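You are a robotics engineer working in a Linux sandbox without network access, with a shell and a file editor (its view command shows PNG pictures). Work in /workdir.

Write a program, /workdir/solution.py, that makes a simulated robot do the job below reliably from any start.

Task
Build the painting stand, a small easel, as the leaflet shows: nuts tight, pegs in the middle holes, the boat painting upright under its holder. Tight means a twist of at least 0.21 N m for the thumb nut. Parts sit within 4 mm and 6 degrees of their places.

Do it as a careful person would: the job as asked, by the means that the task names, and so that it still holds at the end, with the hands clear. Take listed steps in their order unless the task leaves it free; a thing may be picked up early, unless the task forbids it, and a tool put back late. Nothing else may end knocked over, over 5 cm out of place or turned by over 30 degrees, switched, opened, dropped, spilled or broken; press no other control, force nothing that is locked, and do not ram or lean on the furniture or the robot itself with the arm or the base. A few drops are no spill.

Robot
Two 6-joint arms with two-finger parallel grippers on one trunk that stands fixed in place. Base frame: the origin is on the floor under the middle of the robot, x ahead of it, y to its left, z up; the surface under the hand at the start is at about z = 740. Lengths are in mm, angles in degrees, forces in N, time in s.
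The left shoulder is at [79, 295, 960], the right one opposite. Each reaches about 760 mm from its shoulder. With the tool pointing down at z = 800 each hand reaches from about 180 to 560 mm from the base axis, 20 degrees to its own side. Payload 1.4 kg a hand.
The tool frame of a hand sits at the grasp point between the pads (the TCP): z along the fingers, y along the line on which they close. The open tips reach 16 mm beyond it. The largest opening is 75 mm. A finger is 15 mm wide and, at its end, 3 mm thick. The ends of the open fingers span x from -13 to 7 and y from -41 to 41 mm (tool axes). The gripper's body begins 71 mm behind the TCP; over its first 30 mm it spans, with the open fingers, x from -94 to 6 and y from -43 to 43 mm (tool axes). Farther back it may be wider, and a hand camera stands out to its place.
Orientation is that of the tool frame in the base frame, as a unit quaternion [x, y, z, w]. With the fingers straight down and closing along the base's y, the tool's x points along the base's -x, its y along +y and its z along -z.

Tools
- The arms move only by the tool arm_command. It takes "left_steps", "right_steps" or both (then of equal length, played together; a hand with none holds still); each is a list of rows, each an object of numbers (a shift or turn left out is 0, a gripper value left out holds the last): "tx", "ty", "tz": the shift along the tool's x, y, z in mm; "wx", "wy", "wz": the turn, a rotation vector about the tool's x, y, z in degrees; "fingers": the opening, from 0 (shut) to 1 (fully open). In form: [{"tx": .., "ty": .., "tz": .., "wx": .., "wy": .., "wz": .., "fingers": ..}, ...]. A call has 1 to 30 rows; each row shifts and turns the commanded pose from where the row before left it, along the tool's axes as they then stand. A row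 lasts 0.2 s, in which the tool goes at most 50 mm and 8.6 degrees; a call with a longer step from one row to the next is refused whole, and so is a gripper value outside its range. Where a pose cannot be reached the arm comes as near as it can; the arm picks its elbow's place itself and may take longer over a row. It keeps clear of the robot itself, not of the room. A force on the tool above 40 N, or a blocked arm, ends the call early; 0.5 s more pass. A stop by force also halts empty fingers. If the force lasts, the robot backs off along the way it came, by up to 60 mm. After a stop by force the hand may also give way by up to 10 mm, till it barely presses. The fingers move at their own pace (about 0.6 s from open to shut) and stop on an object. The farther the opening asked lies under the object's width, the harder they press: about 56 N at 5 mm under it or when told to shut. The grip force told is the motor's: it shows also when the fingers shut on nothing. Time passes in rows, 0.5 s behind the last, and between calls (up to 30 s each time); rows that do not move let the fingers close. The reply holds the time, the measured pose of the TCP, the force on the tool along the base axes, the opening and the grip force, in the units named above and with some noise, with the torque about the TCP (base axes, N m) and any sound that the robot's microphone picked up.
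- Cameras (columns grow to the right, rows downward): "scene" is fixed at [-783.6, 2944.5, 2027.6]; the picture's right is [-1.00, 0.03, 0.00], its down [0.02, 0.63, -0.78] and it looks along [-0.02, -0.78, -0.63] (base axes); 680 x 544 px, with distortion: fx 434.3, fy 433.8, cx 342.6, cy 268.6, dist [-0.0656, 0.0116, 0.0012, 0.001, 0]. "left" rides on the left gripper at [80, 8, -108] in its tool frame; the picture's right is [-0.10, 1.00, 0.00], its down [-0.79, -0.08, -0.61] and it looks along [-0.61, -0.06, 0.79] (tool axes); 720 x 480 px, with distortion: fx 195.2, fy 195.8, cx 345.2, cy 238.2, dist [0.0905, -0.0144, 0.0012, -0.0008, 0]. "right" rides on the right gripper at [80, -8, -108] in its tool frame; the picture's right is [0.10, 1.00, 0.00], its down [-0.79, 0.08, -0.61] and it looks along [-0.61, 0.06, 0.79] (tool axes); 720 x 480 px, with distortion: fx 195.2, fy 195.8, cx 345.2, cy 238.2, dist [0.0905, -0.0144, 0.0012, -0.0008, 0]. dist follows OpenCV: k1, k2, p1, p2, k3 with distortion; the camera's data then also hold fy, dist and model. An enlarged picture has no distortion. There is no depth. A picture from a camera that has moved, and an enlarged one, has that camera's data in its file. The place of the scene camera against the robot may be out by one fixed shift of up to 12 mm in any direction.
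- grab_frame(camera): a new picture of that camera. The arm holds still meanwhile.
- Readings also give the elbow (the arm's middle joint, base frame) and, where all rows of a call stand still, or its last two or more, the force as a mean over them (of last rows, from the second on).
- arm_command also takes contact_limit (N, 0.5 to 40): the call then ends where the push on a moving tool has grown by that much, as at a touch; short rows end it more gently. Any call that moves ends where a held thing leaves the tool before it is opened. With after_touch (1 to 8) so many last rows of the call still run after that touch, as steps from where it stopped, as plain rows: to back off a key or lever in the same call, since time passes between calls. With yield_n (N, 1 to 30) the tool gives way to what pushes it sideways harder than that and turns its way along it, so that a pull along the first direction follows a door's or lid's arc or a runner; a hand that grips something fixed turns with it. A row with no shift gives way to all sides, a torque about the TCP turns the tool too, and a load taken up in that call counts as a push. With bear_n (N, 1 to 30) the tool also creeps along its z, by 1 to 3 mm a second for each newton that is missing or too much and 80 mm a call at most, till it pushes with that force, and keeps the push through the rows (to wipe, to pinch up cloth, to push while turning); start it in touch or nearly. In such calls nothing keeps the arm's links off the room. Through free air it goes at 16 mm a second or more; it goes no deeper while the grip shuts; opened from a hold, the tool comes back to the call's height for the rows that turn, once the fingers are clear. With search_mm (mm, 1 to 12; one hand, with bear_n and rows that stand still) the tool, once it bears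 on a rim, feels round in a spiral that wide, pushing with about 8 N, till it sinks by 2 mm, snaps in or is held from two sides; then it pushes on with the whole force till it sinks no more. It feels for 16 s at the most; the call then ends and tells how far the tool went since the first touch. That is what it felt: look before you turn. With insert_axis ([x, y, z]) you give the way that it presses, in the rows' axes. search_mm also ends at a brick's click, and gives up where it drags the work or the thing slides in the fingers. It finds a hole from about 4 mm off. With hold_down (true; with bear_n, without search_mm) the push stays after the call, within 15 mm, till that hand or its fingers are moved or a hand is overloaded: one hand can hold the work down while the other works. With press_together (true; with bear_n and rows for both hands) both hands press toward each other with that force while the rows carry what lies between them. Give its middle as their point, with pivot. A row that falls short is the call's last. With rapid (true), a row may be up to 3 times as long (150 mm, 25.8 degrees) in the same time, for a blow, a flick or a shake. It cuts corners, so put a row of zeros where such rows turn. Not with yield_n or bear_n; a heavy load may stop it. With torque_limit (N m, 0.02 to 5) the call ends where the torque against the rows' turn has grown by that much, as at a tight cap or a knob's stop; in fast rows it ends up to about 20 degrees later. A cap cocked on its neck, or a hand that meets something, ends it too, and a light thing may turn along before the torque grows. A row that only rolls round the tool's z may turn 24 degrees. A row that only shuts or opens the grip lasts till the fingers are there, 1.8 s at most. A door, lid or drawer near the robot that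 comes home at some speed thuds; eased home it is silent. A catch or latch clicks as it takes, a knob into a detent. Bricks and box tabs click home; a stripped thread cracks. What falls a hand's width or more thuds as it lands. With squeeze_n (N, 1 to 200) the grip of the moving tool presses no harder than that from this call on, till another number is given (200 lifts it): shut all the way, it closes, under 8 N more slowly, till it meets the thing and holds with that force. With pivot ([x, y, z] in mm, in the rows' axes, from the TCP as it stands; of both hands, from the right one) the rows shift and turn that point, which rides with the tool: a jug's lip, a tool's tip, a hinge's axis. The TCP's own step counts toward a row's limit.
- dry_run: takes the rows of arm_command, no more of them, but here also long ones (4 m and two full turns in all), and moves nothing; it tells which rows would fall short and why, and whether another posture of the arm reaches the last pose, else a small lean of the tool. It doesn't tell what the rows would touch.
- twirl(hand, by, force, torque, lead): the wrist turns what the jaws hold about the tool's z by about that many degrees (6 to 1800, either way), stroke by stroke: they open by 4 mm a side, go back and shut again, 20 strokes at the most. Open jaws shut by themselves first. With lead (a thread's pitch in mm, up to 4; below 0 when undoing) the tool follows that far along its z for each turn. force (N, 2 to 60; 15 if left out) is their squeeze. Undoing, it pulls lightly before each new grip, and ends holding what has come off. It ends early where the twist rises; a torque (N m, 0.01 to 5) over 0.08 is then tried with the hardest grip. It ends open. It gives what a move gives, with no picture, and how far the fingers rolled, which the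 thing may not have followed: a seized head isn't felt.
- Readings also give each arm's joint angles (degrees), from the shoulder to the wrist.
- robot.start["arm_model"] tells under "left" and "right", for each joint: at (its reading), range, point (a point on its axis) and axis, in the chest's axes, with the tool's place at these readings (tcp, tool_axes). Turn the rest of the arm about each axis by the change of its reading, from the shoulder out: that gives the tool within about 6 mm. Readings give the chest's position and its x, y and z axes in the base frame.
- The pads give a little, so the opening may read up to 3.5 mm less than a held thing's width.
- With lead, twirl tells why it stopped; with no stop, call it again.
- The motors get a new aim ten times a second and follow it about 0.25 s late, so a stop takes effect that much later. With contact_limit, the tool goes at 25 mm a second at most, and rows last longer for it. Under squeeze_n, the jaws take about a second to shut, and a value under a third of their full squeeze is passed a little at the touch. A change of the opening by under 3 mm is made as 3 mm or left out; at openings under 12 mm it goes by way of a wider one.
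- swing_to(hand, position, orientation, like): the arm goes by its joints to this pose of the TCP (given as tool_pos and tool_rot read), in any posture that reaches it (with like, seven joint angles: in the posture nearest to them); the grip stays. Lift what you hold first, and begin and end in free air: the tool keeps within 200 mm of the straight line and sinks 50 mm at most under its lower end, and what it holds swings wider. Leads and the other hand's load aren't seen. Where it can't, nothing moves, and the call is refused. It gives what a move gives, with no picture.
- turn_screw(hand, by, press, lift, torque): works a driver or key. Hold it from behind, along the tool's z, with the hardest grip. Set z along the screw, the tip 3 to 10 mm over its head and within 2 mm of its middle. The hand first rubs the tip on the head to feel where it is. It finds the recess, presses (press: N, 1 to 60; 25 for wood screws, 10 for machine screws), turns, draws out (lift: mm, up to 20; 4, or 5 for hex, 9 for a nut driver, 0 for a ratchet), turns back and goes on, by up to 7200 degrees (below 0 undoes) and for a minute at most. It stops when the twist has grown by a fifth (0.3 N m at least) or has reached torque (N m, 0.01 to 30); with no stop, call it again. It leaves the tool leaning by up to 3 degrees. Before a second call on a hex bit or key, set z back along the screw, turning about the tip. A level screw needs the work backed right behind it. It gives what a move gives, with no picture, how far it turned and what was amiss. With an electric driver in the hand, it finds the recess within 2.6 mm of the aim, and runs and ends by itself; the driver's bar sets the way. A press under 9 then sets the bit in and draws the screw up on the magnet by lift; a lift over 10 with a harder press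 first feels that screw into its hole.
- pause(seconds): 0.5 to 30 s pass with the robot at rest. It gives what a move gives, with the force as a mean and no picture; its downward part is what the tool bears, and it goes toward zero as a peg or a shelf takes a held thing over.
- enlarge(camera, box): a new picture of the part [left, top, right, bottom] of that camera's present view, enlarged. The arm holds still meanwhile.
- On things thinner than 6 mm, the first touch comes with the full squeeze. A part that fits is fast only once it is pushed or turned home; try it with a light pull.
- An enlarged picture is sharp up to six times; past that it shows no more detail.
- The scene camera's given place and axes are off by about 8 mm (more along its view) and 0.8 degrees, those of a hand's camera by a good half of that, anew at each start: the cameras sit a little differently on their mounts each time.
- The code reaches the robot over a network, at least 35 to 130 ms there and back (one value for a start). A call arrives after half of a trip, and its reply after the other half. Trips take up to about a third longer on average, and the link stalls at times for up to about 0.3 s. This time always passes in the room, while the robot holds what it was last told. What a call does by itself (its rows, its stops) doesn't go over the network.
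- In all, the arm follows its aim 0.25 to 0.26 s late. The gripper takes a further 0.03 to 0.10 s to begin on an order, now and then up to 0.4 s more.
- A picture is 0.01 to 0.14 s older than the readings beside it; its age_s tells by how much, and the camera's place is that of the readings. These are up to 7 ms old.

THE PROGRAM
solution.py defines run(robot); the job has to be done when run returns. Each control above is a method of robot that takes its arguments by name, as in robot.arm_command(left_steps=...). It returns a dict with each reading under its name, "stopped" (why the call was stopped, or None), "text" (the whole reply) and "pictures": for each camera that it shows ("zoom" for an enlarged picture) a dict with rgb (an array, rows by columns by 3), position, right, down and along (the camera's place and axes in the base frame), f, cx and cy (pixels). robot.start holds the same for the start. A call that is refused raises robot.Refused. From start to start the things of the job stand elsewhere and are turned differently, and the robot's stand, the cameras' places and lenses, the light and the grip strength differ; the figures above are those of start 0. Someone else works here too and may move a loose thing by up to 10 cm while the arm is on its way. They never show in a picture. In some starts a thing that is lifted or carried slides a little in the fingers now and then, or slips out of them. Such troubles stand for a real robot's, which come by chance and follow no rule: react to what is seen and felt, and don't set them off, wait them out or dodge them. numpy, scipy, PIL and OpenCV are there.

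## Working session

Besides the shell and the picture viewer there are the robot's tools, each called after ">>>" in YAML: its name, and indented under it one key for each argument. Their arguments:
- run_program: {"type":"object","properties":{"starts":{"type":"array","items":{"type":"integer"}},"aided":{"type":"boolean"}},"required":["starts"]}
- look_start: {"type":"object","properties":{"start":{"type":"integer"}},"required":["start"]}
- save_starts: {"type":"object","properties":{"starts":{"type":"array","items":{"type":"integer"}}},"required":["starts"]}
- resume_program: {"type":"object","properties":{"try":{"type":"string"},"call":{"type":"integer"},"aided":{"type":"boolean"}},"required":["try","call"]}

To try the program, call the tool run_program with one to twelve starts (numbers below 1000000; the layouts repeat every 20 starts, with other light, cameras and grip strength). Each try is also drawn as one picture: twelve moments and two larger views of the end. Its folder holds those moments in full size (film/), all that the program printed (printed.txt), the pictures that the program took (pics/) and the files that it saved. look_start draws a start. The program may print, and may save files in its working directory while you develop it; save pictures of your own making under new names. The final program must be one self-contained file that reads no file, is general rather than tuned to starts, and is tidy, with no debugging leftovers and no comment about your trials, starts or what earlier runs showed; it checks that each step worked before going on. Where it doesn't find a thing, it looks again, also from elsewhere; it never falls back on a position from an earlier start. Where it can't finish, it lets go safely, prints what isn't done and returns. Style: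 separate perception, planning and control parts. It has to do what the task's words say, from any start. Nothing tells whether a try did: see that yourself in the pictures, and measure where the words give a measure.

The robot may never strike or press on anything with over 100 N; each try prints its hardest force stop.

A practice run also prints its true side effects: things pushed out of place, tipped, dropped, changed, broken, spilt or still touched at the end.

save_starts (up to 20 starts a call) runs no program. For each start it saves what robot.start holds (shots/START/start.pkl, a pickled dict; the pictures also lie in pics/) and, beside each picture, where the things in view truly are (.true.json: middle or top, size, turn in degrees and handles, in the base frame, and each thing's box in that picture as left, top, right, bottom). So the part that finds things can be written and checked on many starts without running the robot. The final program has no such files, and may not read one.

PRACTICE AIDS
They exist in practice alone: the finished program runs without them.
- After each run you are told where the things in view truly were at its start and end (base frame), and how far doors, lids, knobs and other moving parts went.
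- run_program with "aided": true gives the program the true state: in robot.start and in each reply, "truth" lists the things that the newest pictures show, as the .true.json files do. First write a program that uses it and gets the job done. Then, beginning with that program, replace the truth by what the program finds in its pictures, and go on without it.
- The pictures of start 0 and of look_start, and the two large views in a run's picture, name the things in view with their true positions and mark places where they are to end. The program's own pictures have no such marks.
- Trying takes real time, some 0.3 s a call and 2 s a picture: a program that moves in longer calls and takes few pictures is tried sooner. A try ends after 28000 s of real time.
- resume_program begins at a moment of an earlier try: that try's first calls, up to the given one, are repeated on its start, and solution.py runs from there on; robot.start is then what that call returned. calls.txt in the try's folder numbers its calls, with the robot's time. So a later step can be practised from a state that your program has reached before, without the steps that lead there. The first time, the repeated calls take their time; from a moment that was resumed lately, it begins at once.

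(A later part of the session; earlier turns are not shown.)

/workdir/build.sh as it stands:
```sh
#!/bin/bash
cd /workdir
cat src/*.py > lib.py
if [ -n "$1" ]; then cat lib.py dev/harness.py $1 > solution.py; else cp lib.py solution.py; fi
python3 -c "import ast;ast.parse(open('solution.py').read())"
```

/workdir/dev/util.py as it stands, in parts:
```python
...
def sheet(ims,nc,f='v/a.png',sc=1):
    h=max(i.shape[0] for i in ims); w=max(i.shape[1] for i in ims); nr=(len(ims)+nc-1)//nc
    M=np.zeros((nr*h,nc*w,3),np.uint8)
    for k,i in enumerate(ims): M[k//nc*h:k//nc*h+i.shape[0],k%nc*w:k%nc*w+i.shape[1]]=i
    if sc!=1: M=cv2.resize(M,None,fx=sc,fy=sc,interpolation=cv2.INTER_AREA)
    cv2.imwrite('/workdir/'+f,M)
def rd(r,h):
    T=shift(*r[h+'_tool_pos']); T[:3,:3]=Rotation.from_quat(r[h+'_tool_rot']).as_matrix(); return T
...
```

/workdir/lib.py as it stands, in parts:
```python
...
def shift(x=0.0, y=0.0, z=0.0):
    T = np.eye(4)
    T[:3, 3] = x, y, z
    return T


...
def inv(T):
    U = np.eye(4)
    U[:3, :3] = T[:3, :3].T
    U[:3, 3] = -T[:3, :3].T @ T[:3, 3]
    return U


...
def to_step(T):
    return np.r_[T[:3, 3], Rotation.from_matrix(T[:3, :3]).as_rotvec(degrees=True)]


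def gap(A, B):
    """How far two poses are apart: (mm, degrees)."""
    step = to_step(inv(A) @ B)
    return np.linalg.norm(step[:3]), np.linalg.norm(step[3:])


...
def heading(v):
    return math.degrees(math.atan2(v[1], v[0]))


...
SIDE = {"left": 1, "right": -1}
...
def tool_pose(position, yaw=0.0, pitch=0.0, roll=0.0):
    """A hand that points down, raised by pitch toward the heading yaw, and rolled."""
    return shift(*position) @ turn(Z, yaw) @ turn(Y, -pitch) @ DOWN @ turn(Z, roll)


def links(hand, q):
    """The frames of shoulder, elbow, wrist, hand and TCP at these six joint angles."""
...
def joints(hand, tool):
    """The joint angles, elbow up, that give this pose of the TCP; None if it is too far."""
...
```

```bash
cd /workdir && head -c 2200 runs/008_start3/printed.txt; cat > dev/f1.py <<'E'
from util import *
log=pickle.load(open('runs/008_start3/log.pkl','rb'))
prev=None; pm=None
for tag,h,q,r in log:
    qm=joints(h,rd(r,h)); 
    if prev is not None: print(tag[:3],'dq',q-prev,'lag',q-qm,'F',np.round(r[h+'_wrist_force'],0),round(r['time_s'],1))
    prev=q
E
python3 dev/f1.py
```

```text
['stopped', 'text', 'time_s', 'left_tool_pos', 'left_tool_rot', 'left_wrist_force', 'left_wrist_torque', 'left_grip_width', 'left_gripper_force', 'left_joint angles', 'left_elbow', 'right_tool_pos', 'right_tool_rot', 'right_wrist_force', 'right_wrist_torque', 'right_grip_width', 'right_gripper_force', 'right_joint angles', 'right_elbow', 'chest position', 'chest axes', 'truth', 'pictures', 'arm_model']
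{'stopped': None, 'text': 'every row is in reach', 'every row is in reach': '', 'truth': [{'name': 'easel base', 'centre': [413.0, 52.0, 775.0], 'size': [250.0, 220.0, 69.0], 'yaw': -91.0, 'tilt': 0, 'foot_top_z': [740.0, 809.0]}, {'name': 'easel upright', 'centre': [325.0, 309.0, 749.0], 'size': [24.0, 18.0, 211.0], 'yaw': -5.0, 'tilt': 90, 'foot_top_z': [740.0, 758.0]}, {'name': 'ledge peg', 'centre': [446.0, -153.0, 758.0], 'size': [20.0, 20.0, 75.0], 'yaw': -121.0, 'tilt': 90, 'foot_top_z': [747.0, 769.0]}, {'name': 'easel upright', 'centre': [392.0, 344.0, 749.0], 'size': [24.0, 18.0, 211.0], 'yaw': -5.0, 'tilt': 90, 'foot_top_z': [740.0, 758.0]}, {'name': 'ledge peg', 'centre': [414.0, -205.0, 758.0], 'size': [20.0, 20.0, 75.0], 'yaw': -121.0, 'tilt': 90, 'foot_top_z': [747.0, 769.0]}, {'name': 'easel mast', 'centre': [242.0, 322.0, 746.0], 'size': [30.0, 12.0, 310.0], 'yaw': -5.0, 'tilt': 90, 'foot_top_z': [740.0, 752.0]}, {'name': 'cross rail', 'centre': [464.0, 332.0, 747.0], 'size': [236.0, 24.0, 14.0], 'yaw': -100.0, 'tilt': 0, 'foot_top_z': [740.0, 754.0]}, {'name': 'canvas ledge', 'centre': [556.0, 336.0, 755.0], 'size': [250.0, 44.0, 30.0], 'yaw': -88.0, 'tilt': 0, 'foot_top_z': [740.0, 770.0]}, {'name': 'canvas holder', 'centre': [328.0, -379.0, 751.0], 'size': [56.0, 52.0, 23.0], 'yaw': -25.0, 'tilt': 0, 'foot_top_z': [740.0, 763.0]}, {'name': 'boat painting', 'centre': [564.0, -225.0, 836.0], 'size': [130.0, 16.0, 180.0], 'yaw': -88.0, 'tilt': 0, 'foot_top_z': [746.0, 926.0]}, {'name': 'thumb nut', 'centre': [277.0, -128.0, 747.0], 'size': [28.0, 28.0, 14.0], 'yaw': 91.0, 'tilt': 0, 'foot_top_z': [740.0, 754.0]}, {'name': 'thumb nut', 'centre': [486.0, -305.0, 747.0], 'size': [28.0, 28.0, 14.0], 'yaw': 173.0, 'tilt': 0, 'foot_top_z': [740.0, 754.0sti dq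 [0. 0. 0. 0. 0. 0.] lag [ 0.28 -0.27  0.34 -0.34  0.41  0.32] F [2. 0. 1.] 3.2
sma dq [ 0.82 -1.38 -2.75 -2.9   1.88  2.48] lag [ 0.25 -0.43  0.12 -0.51  0.38  0.23] F [-3. -2. -2.] 4.0
sti dq [0. 0. 0. 0. 0. 0.] lag [ 0.21 -0.42  0.11 -0.52  0.36  0.19] F [ 0. -0. -0.] 5.4
sma dq [ 0.64  1.38  0.26  2.61  1.9  -2.98] lag [-0.06 -0.03  0.46 -0.11  0.05 -0.26] F [2. 1. 2.] 6.2
sma dq [ 2.14 -2.8   1.38 -1.95  2.18  0.25] lag [ 0.33 -0.56  0.59 -0.62  0.56  0.01] F [2. 0. 2.] 7.0
sma dq [-1.2  -0.46 -2.83 -2.25  1.02  0.88] lag [-0.01 -0.46 -0.04 -0.49  0.35  0.28] F [-4. -2. -4.] 7.7
sma dq [ 0.23 -0.23  0.99  0.96  0.37  0.3 ] lag [ 0.15 -0.03 -0.03  0.23  0.47  0.4 ] F [-4. -1. -5.] 8.5
sti dq [0. 0. 0. 0. 0. 0.] lag [-0.03 -0.02 -0.06  0.19  0.3   0.37] F [-1. -1. -0.] 9.9
sma dq [ 0.38 -0.22 -0.73  0.44  0.05 -0.38] lag [ 0.21 -0.25 -0.27  0.11  0.32 -0.01] F [-4. -2. -6.] 10.7
sma dq [-0.03  0.78  0.87 -0.28  0.14 -0.36] lag [ 0.08  0.34  0.24 -0.04  0.3   0.  ] F [2. 0. 3.] 11.5
sma dq [ 0.19 -0.32 -0.22  0.78 -0.55  0.25] lag [ 0.18  0.09 -0.04  0.17  0.06 -0.12] F [3. 4. 3.] 12.2
sma dq [-0.83  0.67  0.57 -0.52  0.75 -0.88] lag [-0.14  0.01  0.44 -0.28  0.23 -0.07] F [2. 4. 4.] 13.0
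sti dq [0. 0. 0. 0. 0. 0.] lag [-0.14  0.04  0.35 -0.21  0.23 -0.08] F [-0.  1.  0.] 14.5
sma dq [-0.13 -0.28 -0.04  0.24 -0.22 -0.36] lag [-0.15 -0.19  0.27 -0.08  0.1  -0.34] F [-3.  0. -4.] 15.3
sma dq [-0.08 -0.24 -0.33  0.06 -0.16  0.14] lag [-0.08 -0.12  0.1  -0.07 -0.01 -0.13] F [5. 4. 5.] 16.1
sma dq [-0.24  0.35 -0.11 -0.32  0.1   0.34] lag [-0.28 -0.04  0.15 -0.45 -0.01  0.01] F [-3. -1. -4.] 16.9
sma dq [-0.05  0.36 -0.   -0.06  0.1   0.4 ] lag [-0.36  0.24  0.04 -0.33  0.04  0.27] F [0. 1. 1.] 17.6
sti dq [0. 0. 0. 0. 0. 0.] lag [-0.35  0.13  0.05 -0.35  0.05  0.15] F [-1. -0.  0.] 19.0
sma dq [ 0.36 -0.03  0.21 -0.    0.02  0.23] lag [-0.22  0.13  0.11 -0.15  0.01  0.05] F [1. 0. 2.] 19.8
big dq [-12.14  -9.01  23.07 -50.64  -1.37  -5.88] lag [-0.36 -0.36  0.46 -0.58 -0.58 -0.05] F [4. 2. 3.] 21.4
sti dq [0. 0. 0. 0. 0. 0.] lag [-0.31 -0.35  0.4  -0.51 -0.38  0.01] F [1. 1. 1.] 22.8
sma dq [-0.51  1.41  1.27  2.59 -2.31  1.37] lag [-0.05  0.34  0.02 -0.06 -0.02  0.06] F [-4.  1. -3.] 23.6
sti dq [0. 0. 0. 0. 0. 0.] lag [-0.12  0.35 -0.01 -0.04 -0.02  0.12] F [-2.  1.  1.] 25.0
sma dq [ 2.56  2.81 -2.91  2.18  2.89  2.74] lag [ 0.05  0.29 -0.47  0.26  0.29  0.11] F [-5. -3. -4.] 25.8
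sma dq [-2.11  2.84  2.34  1.93 -0.12 -1.61] lag [-0.3   0.3   0.11  0.28 -0.1  -0.3 ] F [-5.  1. -0.] 26.8
sma dq [ 1.81  2.54 -1.4   0.23 -0.34  2.59] lag [ 0.21  0.21 -0.5   0.06  0.17  0.34] F [-2. -3. -2.] 27.6
sma dq [-0.92  0.46  0.23 -0.94  0.44 -0.97] lag [-0.03  0.13 -0.19 -0.3   0.34 -0.2 ] F [-2.  1.  0.] 28.4
sti dq [0. 0. 0. 0. 0. 0.] lag [-0.03  0.14 -0.15 -0.35  0.34 -0.2 ] F [-2.  0. -1.] 29.8
sma dq [ 0.52  0.03  0.86 -0.87  0.68 -0.87] lag [ 0.12  0.1   0.15 -0.19  0.14 -0.22] F [4. 1. 3.] 30.5
sma dq [-0.31 -0.14  0.93  0.12 -0.48 -0.52] lag [ 0.07 -0.05  0.12  0.17 -0.   -0.33] F [ 0.  1. -0.] 31.3
sma dq [ 0.78 -0.55 -0.75 -0.42  0.17  0.11] lag [ 0.19 -0.36 -0.08 -0.3   0.17 -0.04] F [6. 1. 2.] 32.1
sma dq [ 0.62  0.12 -0.42 -0.17  0.64  0.25] lag [ 0.38 -0.27 -0.1  -0.38  0.51 -0.03] F [-2. -2. -1.] 32.9
sti dq [0. 0. 0. 0. 0. 0.] lag [ 0.38 -0.27 -0.1  -0.38  0.51 -0.03] F [ 0. -0. -1.] 34.2
sma dq [ 0.37 -0.1   0.04  0.08  0.28 -0.28] lag [ 0.44 -0.38  0.05 -0.18  0.56 -0.11] F [ 1.  0. -1.] 35.0
sma dq [-0.07  0.33 -0.37  0.26 -0.07  0.26] lag [ 0.1  -0.14 -0.04 -0.26  0.2   0.01] F [-2. -1. -1.] 35.8
sma dq [-0.39 -0.11 -0.34  0.12 -0.18  0.16] lag [ 0.15 -0.09 -0.2   0.12  0.4   0.25] F [ 3.  3. -0.] 36.6
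sma dq [ 0.36 -0.3   0.29 -0.35 -0.1  -0.06] lag [ 0.15 -0.45  0.13 -0.25  0.03 -0.03] F [ 0. -1. -0.] 37.4
sti dq [0. 0. 0. 0. 0. 0.] lag [ 0.15 -0.47  0.16 -0.27  0.03 -0.03] F [ 0. -0. -1.] 38.8
sma dq [-0.01  0.38  0.22 -0.15 -0.18  0.29] lag [-0.05 -0.12  0.21 -0.13 -0.27  0.26] F [ 1. -0.  1.] 39.5
big dq [-37.9   14.94 -11.63  37.02 -10.25  -2.5 ] lag [-0.49  0.36 -0.36  0.28 -0.55 -0.36] F [ 2. -0. -0.] 41.5
sti dq [0. 0. 0. 0. 0. 0.] lag [-0.43  0.32 -0.34  0.3  -0.54 -0.29] F [-2.  1.  0.] 42.9
sma dq [ 2.29  0.06 -0.93  2.97 -1.1  -1.9 ] lag [-0.11 -0.07 -0.05  0.12 -0.63 -0.42] F [-3.  1. -1.] 43.8
sti dq [0. 0. 0. 0. 0. 0.] lag [-0.08 -0.11 -0.01  0.12 -0.62 -0.39] F [-2. -1. -0.] 45.2
sma dq [2.28 1.87 1.01 2.75 2.55 1.49] lag [-0.12  0.17  0.33  0.25 -0.06  0.14] F [ 4. -3.  2.] 46.0
sma dq [ 2.16 -1.52 -2.15  1.02  1.29 -2.  ] lag [ 0.22 -0.25 -0.28  0.26  0.27 -0.1 ] F [-0.  2. -4.] 46.8
sma dq [-0.63  2.46  0.37  0.47 -1.84  0.16] lag [-0.38  0.16  0.12  0.02 -0.06  0.11] F [-7.  3. -2.] 47.5
sma dq [ 0.05 -0.82  0.96  0.14 -0.99  0.55] lag [-0.16 -0.54  0.27 -0.03 -0.47  0.  ] F [-4.  1. -2.] 48.3
sti dq [0. 0. 0. 0. 0. 0.] lag [-0.14 -0.52  0.26  0.05 -0.34  0.13] F [ 1.  0. -1.] 49.7
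sma dq [ 0.96  0.18 -0.36 -0.62  0.35 -0.61] lag [-0.01 -0.23 -0.08 -0.22 -0.18 -0.38] F [-2.  0. -0.] 50.5
sma dq [ 0.16  0.2   0.92 -0.86 -0.    0.49] lag [ 0.04 -0.09  0.25 -0.21 -0.04 -0.1 ] F [-2. -0.  1.] 51.3
sma dq [-0.65 -0.22 -0.87  0.45 -0.82 -0.21] lag [-0.22 -0.38  0.18 -0.32 -0.37 -0.16] F [-4.  2. -2.] 52.0
sma dq [ 0.75 -0.06  0.83  0.53  0.83 -0.75] lag [ 0.34 -0.28  0.28  0.14  0.04 -0.28] F [ 7. -2.  0.] 52.8
sti dq [0. 0. 0. 0. 0. 0.] lag [ 0.09 -0.31  0.25  0.08  0.02 -0.3 ] F [ 2. -0.  0.] 54.2
sma dq [-0.34 -0.34  0.3   0.11 -0.   -0.27] lag [-0.04 -0.24  0.13  0.21  0.02 -0.37] F [ 7. -1. -1.] 55.0
sma dq [ 0.14 -0.15  0.17 -0.03  0.01  0.23] lag [-0.05 -0.39  0.12  0.24  0.01 -0.26] F [ 2. -0.  0.] 55.8
sma dq [-0.33  0.06 -0.24  0.25 -0.01  0.39] lag [-0.25 -0.28 -0.12  0.21 -0.02  0.  ] F [ 1.  0. -0.] 56.5
sma dq [-0.25  0.37  0.24 -0.01  0.25  0.08] lag [-0.29  0.17 -0.02 -0.07 -0.04 -0.03] F [5. 1. 0.] 57.3
sti dq [0. 0. 0. 0. 0. 0.] lag [-0.33  0.08  0.04 -0.04 -0.04 -0.07] F [-1.  1.  0.] 58.7
sma dq [ 0.12  0.33 -0.35  0.27 -0.09 -0.14] lag [-0.29  0.04 -0.14 -0.03 -0.08 -0.19] F [ 0.  1. -3.] 59.5
```

View /workdir/runs/008_start3/film.png

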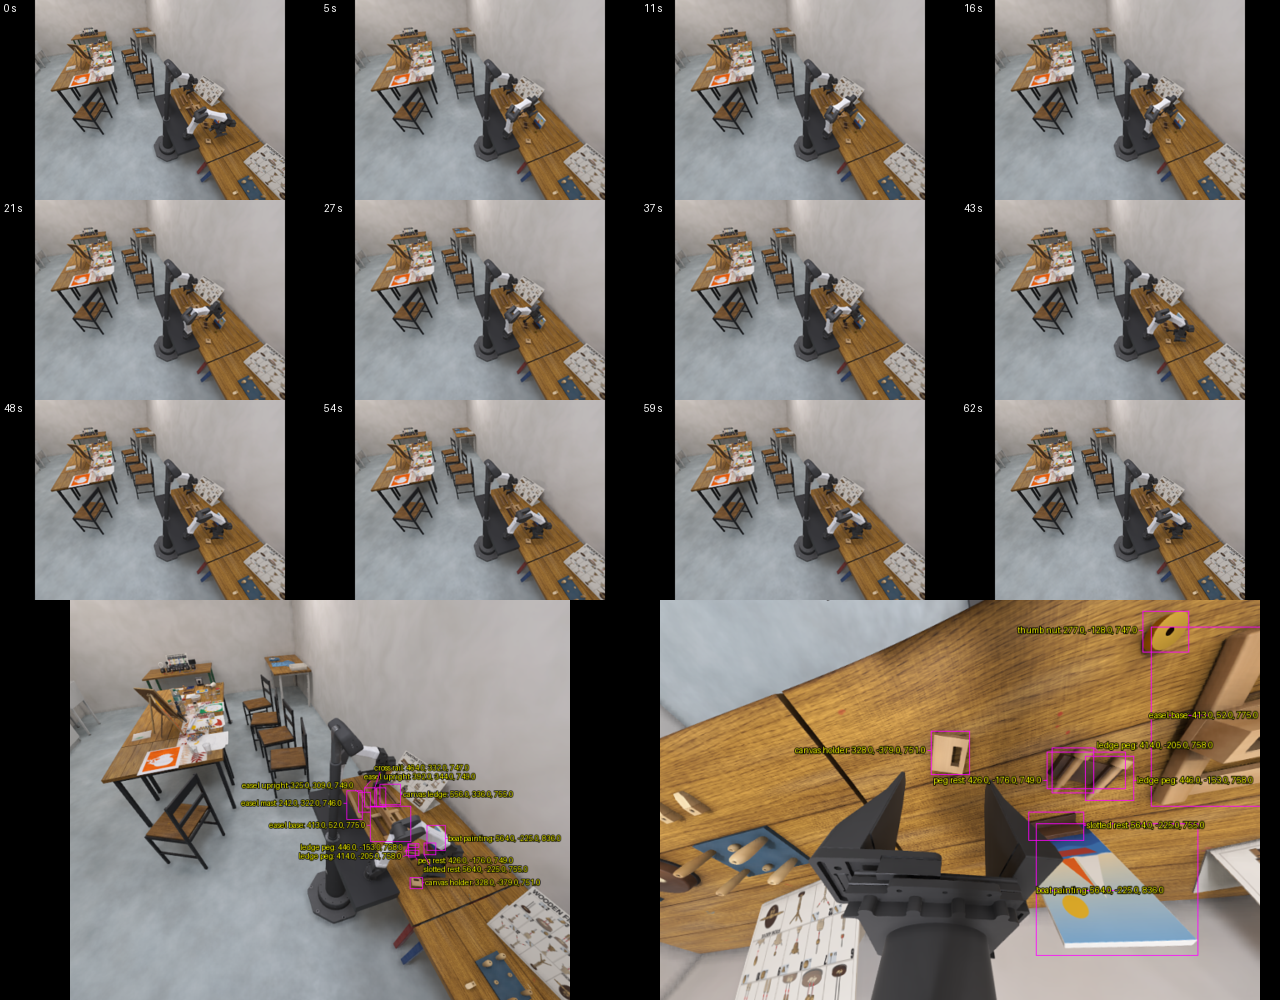

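```bash
cd /workdir && cat > dev/t4.py <<'E'
import time,pickle
def rd(r,h):
    T=shift(*r[h+'_tool_pos']); T[:3,:3]=Rotation.from_quat(r[h+'_tool_rot']).as_matrix(); return T
def run(robot):
    np.set_printoptions(precision=2,suppress=True,linewidth=170)
    cmd={h:rd(robot.start,h) for h in SIDE}
    def row(a,b): return dict(zip(['tx','ty','tz','wx','wy','wz'],map(float,to_step(inv(a)@b))))
    def short(h,A,B):
        r=robot.dry_run(**{h+'_steps':[row(cmd[h],A),row(A,B)]}); t=r['text']
        import re
        if 'row 1' in t: return 'ROW1 '+t[30:90]
        m=re.search(r'row 2: (.*?); short by ([\d.]+)',t)
        return '%s %s'%(m.group(1)[-22:],m.group(2)) if m else 'ok'
    h='right'
    for y in (0,-100,-200,-400,-480):
        for x in (100,130,160,190):
            yaw=heading((x-60,y+300))
            print('down',x,y,short(h,tool_pose((x,y,950),90 if y>-300 else -90),tool_pose((x,y,700),90 if y>-300 else -90)))
    for y in (50,0,-100,-300):
      for z in (760,800,850,900,1000,1100):
        p=0 if z<1000 else 50
        print('back',y,z,p,short(h,tool_pose((400,y,z),0,p),tool_pose((100,y,z),0,p)))
    L=cmd['left']; print(L[:3,3])
    for dx,dz,p in ((0,-50,0),(0,-100,0),(80,-50,0),(0,-50,50)):
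        P=L[:3,3]+(dx,0,dz)
        print('other',dx,dz,p,short(h,tool_pose(P-(0,300,0),70,p),tool_pose(P,70,p)))
E
./build.sh dev/t4.py
```

```text
(no output)
```

>>> run_program:
  starts: [14]
  aided: true

```text
start 14: the program ran to its end; ended at 5 s after 48 calls; force stops 0; side effects: none; picture: runs/009_start14/film.png
truly, at the start (base frame, mm): easel base middle [380.0, -141.0, 775.0], turned -3.0 degrees; easel upright middle [291.0, 152.0, 749.0], turned -2.0 degrees; ledge peg middle [329.0, -347.0, 758.0], turned -124.0 degrees; easel upright middle [338.0, 170.0, 749.0], turned -2.0 degrees; ledge peg middle [296.0, -397.0, 758.0], turned -124.0 degrees; easel mast middle [206.0, 152.0, 746.0], turned -9.0 degrees; cross rail middle [400.0, 177.0, 747.0], turned -93.0 degrees; canvas ledge middle [471.0, 158.0, 755.0], turned 85.0 degrees; canvas holder middle [201.0, -434.0, 751.0], turned -166.0 degrees; boat painting middle [494.0, -432.0, 836.0], turned -98.0 degrees; thumb nut middle [195.0, -281.0, 747.0], turned -96.0 degrees; thumb nut middle [191.0, -559.0, 747.0], turned 70.0 degrees; peg rest middle [309.0, -369.0, 749.0], turned -124.0 degrees; slotted rest middle [494.0, -432.0, 755.0], turned -98.0 degrees
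truly, at the end (base frame, mm): easel base middle [380.0, -141.0, 775.0], turned -3.0 degrees; easel upright middle [291.0, 152.0, 749.0], turned -2.0 degrees; ledge peg middle [329.0, -347.0, 758.0], turned -124.0 degrees; easel upright middle [338.0, 170.0, 749.0], turned -2.0 degrees; ledge peg middle [296.0, -397.0, 758.0], turned -124.0 degrees; easel mast middle [206.0, 152.0, 746.0], turned -9.0 degrees; cross rail middle [400.0, 177.0, 747.0], turned -93.0 degrees; canvas ledge middle [471.0, 158.0, 755.0], turned 85.0 degrees; canvas holder middle [201.0, -434.0, 751.0], turned -166.0 degrees; boat painting middle [494.0, -432.0, 836.0], turned -98.0 degrees; thumb nut middle [195.0, -281.0, 747.0], turned -96.0 degrees; thumb nut middle [191.0, -559.0, 747.0], turned 70.0 degrees; peg rest middle [309.0, -369.0, 749.0], turned -124.0 degrees; slotted rest middle [494.0, -432.0, 755.0], turned -98.0 degrees
1
down 160 0 ROW1 ow 1, 2 (row 1: the arm would meet the other arm; short by 1
down 190 0 ROW1 ow 1, 2 (row 1: the arm would meet the other arm; short by 1
down 100 -100  meet the robot's body 176.0
down 130 -100  meet the robot's body 176.0
down 160 -100  meet the robot's body 176.0
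down 190 -100  meet the robot's body 176.0
down 100 -200  meet the robot's body 221.0
down 130 -200  meet the robot's body 194.0
down 160 -200  meet the robot's body 176.0
down 190 -200  meet the robot's body 176.0
down 100 -400 ROW1 ow 1, 2 (row 1: the arm would meet the robot's body; short b
down 130 -400  meet the robot's body 187.0
down 160 -400  meet the robot's body 176.0
down 190 -400  meet the robot's body 176.0
down 100 -480  meet the robot's body 73.0
down 130 -480  meet the robot's body 51.0
down 160 -480  meet the robot's body 51.0
down 190 -480 ok
back 50 760 0 ROW1 ow 1, 2 (row 1: the arm would meet the other arm; short by 2
back 50 800 0 ROW1 ow 1, 2 (row 1: the arm would meet the other arm; short by 1
back 50 850 0 ROW1 ow 1, 2 (row 1: the arm would meet the other arm; short by 1
back 50 900 0 ROW1 ow 1, 2 (row 1: the arm would meet the other arm; short by 1
back 50 1000 50 ROW1 ow 1, 2 (row 1: the arm would meet the other arm; short by 1
back 50 1100 50 ROW1 ow 1, 2 (row 1: the arm would meet the other arm; short by 1
back 0 760 0 uld meet the other arm 287.0
back 0 800 0 ROW1 ow 1, 2 (row 1: the arm would meet the other arm; short by 1
back 0 850 0 ROW1 ow 1, 2 (row 1: the arm would meet the other arm; short by 1
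back 0 900 0 ROW1 ow 1, 2 (row 1: the arm would meet the other arm; short by 8
back 0 1000 50 ROW1 ow 1, 2 (row 1: the arm would meet the other arm; short by 1
back 0 1100 50 ROW1 ow 1, 2 (row 1: the arm would meet the other arm; short by 1
back -100 760 0  meet the robot's body 71.0
back -100 800 0  meet the robot's body 71.0
back -100 850 0 uld meet the other arm 98.0
back -100 900 0 ok
back -100 1000 50 (1 is at the shoulder) 22.0
back -100 1100 50 ROW1 ow 1, 2 (row 1: the arm would meet the other arm; short by 4
back -300 760 0  meet the robot's body 105.0
back -300 800 0  meet the robot's body 117.0
back -300 850 0  meet the robot's body 129.0
back -300 900 0  meet the robot's body 115.0
back -300 1000 50  meet the robot's body 166.0
back -300 1100 50 (1 is at the shoulder) 14.0
[269.9  49.9 978.9]
other 0 -50 0 uld meet the other arm 184.0
other 0 -100 0 uld meet the other arm 192.0
other 80 -50 0 uld meet the other arm 175.0
other 0 -50 50 ok
```

```bash
cd /workdir && cat > dev/t4.py <<'E'
import time,pickle
def rd(r,h):
    T=shift(*r[h+'_tool_pos']); T[:3,:3]=Rotation.from_quat(r[h+'_tool_rot']).as_matrix(); return T
def run(robot):
    np.set_printoptions(precision=2,suppress=True,linewidth=170)
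    cmd={h:rd(robot.start,h) for h in SIDE}
    def row(a,b): return dict(zip(['tx','ty','tz','wx','wy','wz'],map(float,to_step(inv(a)@b))))
    def go(h,T,pad=1,**kw):
        q0,q1=joints(h,cmd[h]),joints(h,T); n=1
        while True:
            P=[links(h,q0+(q1-q0)*k/n)[-1] for k in range(n+1)]
            if all(gap(a,b)[0]<45 and gap(a,b)[1]<8 for a,b in zip(P,P[1:])): break
            n+=1
        r=robot.arm_command(**{h+'_steps':[row(a,b) for a,b in zip(P,P[1:])]+[{'tx':0,**kw}]*pad}); cmd[h]=T
    def bis(h,f,good,bad):
        why=''
        A=f(good)
        for k in range(8):
            m=(good+bad)/2 if k else good
            t=robot.dry_run(**{h+'_steps':[row(cmd[h],A),row(A,f(m))]})['text']
            if 'every row' in t: good=m
            else:
                bad=m; why=t.split('(row')[1][3:40].replace('the arm would meet the','')
                if not k: return 'NO '+why
        return '%.0f%s'%(good,'' if 'body' in why else why[:12])
    go('left',tool_pose((300,480,980),30,0)); go('right',tool_pose((330,-250,950),0,0))
    h='right'
    for f in (1,0):
        go(h,cmd[h],4,fingers=f)
        for y in (0,-100,-300,-420):
            s=90 if y>-300 else -90
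            print('f',f,'y',y,'minx z=756 yaw0',bis(h,lambda x:tool_pose((x,y,756),0),330,100),'yaw90',bis(h,lambda x:tool_pose((x,y,756),s),330,100),
               'z=800',bis(h,lambda x:tool_pose((x,y,800),s),330,100),'minz x=150',bis(h,lambda z:tool_pose((150,y,z),s),930,700),'x=120',bis(h,lambda z:tool_pose((120,y,z),s),930,700))
    for y in (-450,-500,-550): print('y',y,bis(h,lambda x:tool_pose((x,y,756),-90),330,50))
    for z in (780,820,860,900,1000,1100,1200):
        print('pitch 45/70 z',z,[bis(h,lambda x:tool_pose((x,y,z),0,p),460,200) for y in (0,-100) for p in (45,70)])
    go('right',tool_pose((300,-200,950),60,-20)); robot.grab_frame(camera='right')
    go('left',tool_pose((350,150,1050),-100,50)); robot.grab_frame(camera='left')
E
./build.sh dev/t4.py
```

```text
(no output)
```

>>> run_program:
  starts: [3]

```text
start 3: the program ran to its end; ended at 53 s after 541 calls; force stops 0; side effects: none; picture: runs/010_start3/film.png
truly, at the start (base frame, mm): easel base middle [413.0, 52.0, 775.0], turned -91.0 degrees; easel upright middle [325.0, 309.0, 749.0], turned -5.0 degrees; ledge peg middle [446.0, -153.0, 758.0], turned -121.0 degrees; easel upright middle [392.0, 344.0, 749.0], turned -5.0 degrees; ledge peg middle [414.0, -205.0, 758.0], turned -121.0 degrees; easel mast middle [242.0, 322.0, 746.0], turned -5.0 degrees; cross rail middle [464.0, 332.0, 747.0], turned -100.0 degrees; canvas ledge middle [556.0, 336.0, 755.0], turned -88.0 degrees; canvas holder middle [328.0, -379.0, 751.0], turned -25.0 degrees; boat painting middle [564.0, -225.0, 836.0], turned -88.0 degrees; thumb nut middle [277.0, -128.0, 747.0], turned 91.0 degrees; thumb nut middle [486.0, -305.0, 747.0], turned 173.0 degrees; peg rest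 middle [426.0, -176.0, 749.0], turned -121.0 degrees; slotted rest middle [564.0, -225.0, 755.0], turned -88.0 degrees
truly, at the end (base frame, mm): easel base middle [413.0, 52.0, 775.0], turned -91.0 degrees; easel upright middle [325.0, 309.0, 749.0], turned -5.0 degrees; ledge peg middle [446.0, -153.0, 758.0], turned -121.0 degrees; easel upright middle [392.0, 344.0, 749.0], turned -5.0 degrees; ledge peg middle [414.0, -205.0, 758.0], turned -121.0 degrees; easel mast middle [242.0, 322.0, 746.0], turned -5.0 degrees; cross rail middle [464.0, 332.0, 747.0], turned -100.0 degrees; canvas ledge middle [556.0, 336.0, 755.0], turned -88.0 degrees; canvas holder middle [328.0, -379.0, 751.0], turned -25.0 degrees; boat painting middle [564.0, -225.0, 836.0], turned -88.0 degrees; thumb nut middle [277.0, -128.0, 747.0], turned 91.0 degrees; thumb nut middle [486.0, -305.0, 747.0], turned 173.0 degrees; peg rest middle [426.0, -176.0, 749.0], turned -121.0 degrees; slotted rest middle [564.0, -225.0, 755.0], turned -88.0 degrees
f 1 y 0 minx z=756 yaw0 168 yaw90 226 z=800 226 minz x=150 874 x=120 874
f 1 y -100 minx z=756 yaw0 170 yaw90 226 z=800 226 minz x=150 874 x=120 874
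f 1 y -300 minx z=756 yaw0 204 yaw90 226 z=800 226 minz x=150 NO   robot's body; x=120 NO   robot's body;
f 1 y -420 minx z=756 yaw0 168 yaw90 226 z=800 226 minz x=150 874 x=120 889
f 0 y 0 minx z=756 yaw0 168 yaw90 206 z=800 188 minz x=150 874 x=120 874
f 0 y -100 minx z=756 yaw0 170 yaw90 206 z=800 188 minz x=150 874 x=120 874
f 0 y -300 minx z=756 yaw0 204 yaw90 206 z=800 188 minz x=150 925 x=120 NO   robot's body;
f 0 y -420 minx z=756 yaw0 168 yaw90 206 z=800 188 minz x=150 874 x=120 889
y -450 120
y -500 74
y -550 52
pitch 45/70 z 780 ['322', '332', '322', '332']
pitch 45/70 z 820 ['322', '310', '322', '310']
pitch 45/70 z 860 ['202', '320', '202', '320']
pitch 45/70 z 900 ['202', '316', '202', '316']
pitch 45/70 z 1000 ['202', '202', '202', '202']
pitch 45/70 z 1100 ['204 joint 4 at ', '202', '202', '202']
pitch 45/70 z 1200 ['NO  joint 4 at its end (1 is at the shou', '245 joint 4 at ', 'NO  joint 4 at its end (1 is at the shou', '232 joint 4 at ']
```

```bash
cd /workdir && ls runs/010_start3/pics runs/010_start3/film; python3 - <<'E'
import sys; sys.path.insert(0,'dev')
from util import *
fs=sorted(glob.glob('runs/010_start3/pics/*.png'))[-2:]+sorted(glob.glob('runs/010_start3/film/*.png'))[9:10]
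sheet([(255*(cv2.imread(f)/255.)**.6).astype(np.uint8) for f in fs],3,sc=.9)
E
```

```text
runs/010_start3/film:
00_0s.png
01_5s.png
02_10s.png
03_15s.png
04_20s.png
05_25s.png
06_30s.png
07_35s.png
08_40s.png
09_45s.png
10_52s.png
11_53s.png

runs/010_start3/pics:
000_left.json
000_left.png
000_right.json
000_right.png
000_scene.json
000_scene.png
548_right.json
548_right.png
551_left.json
551_left.png
```

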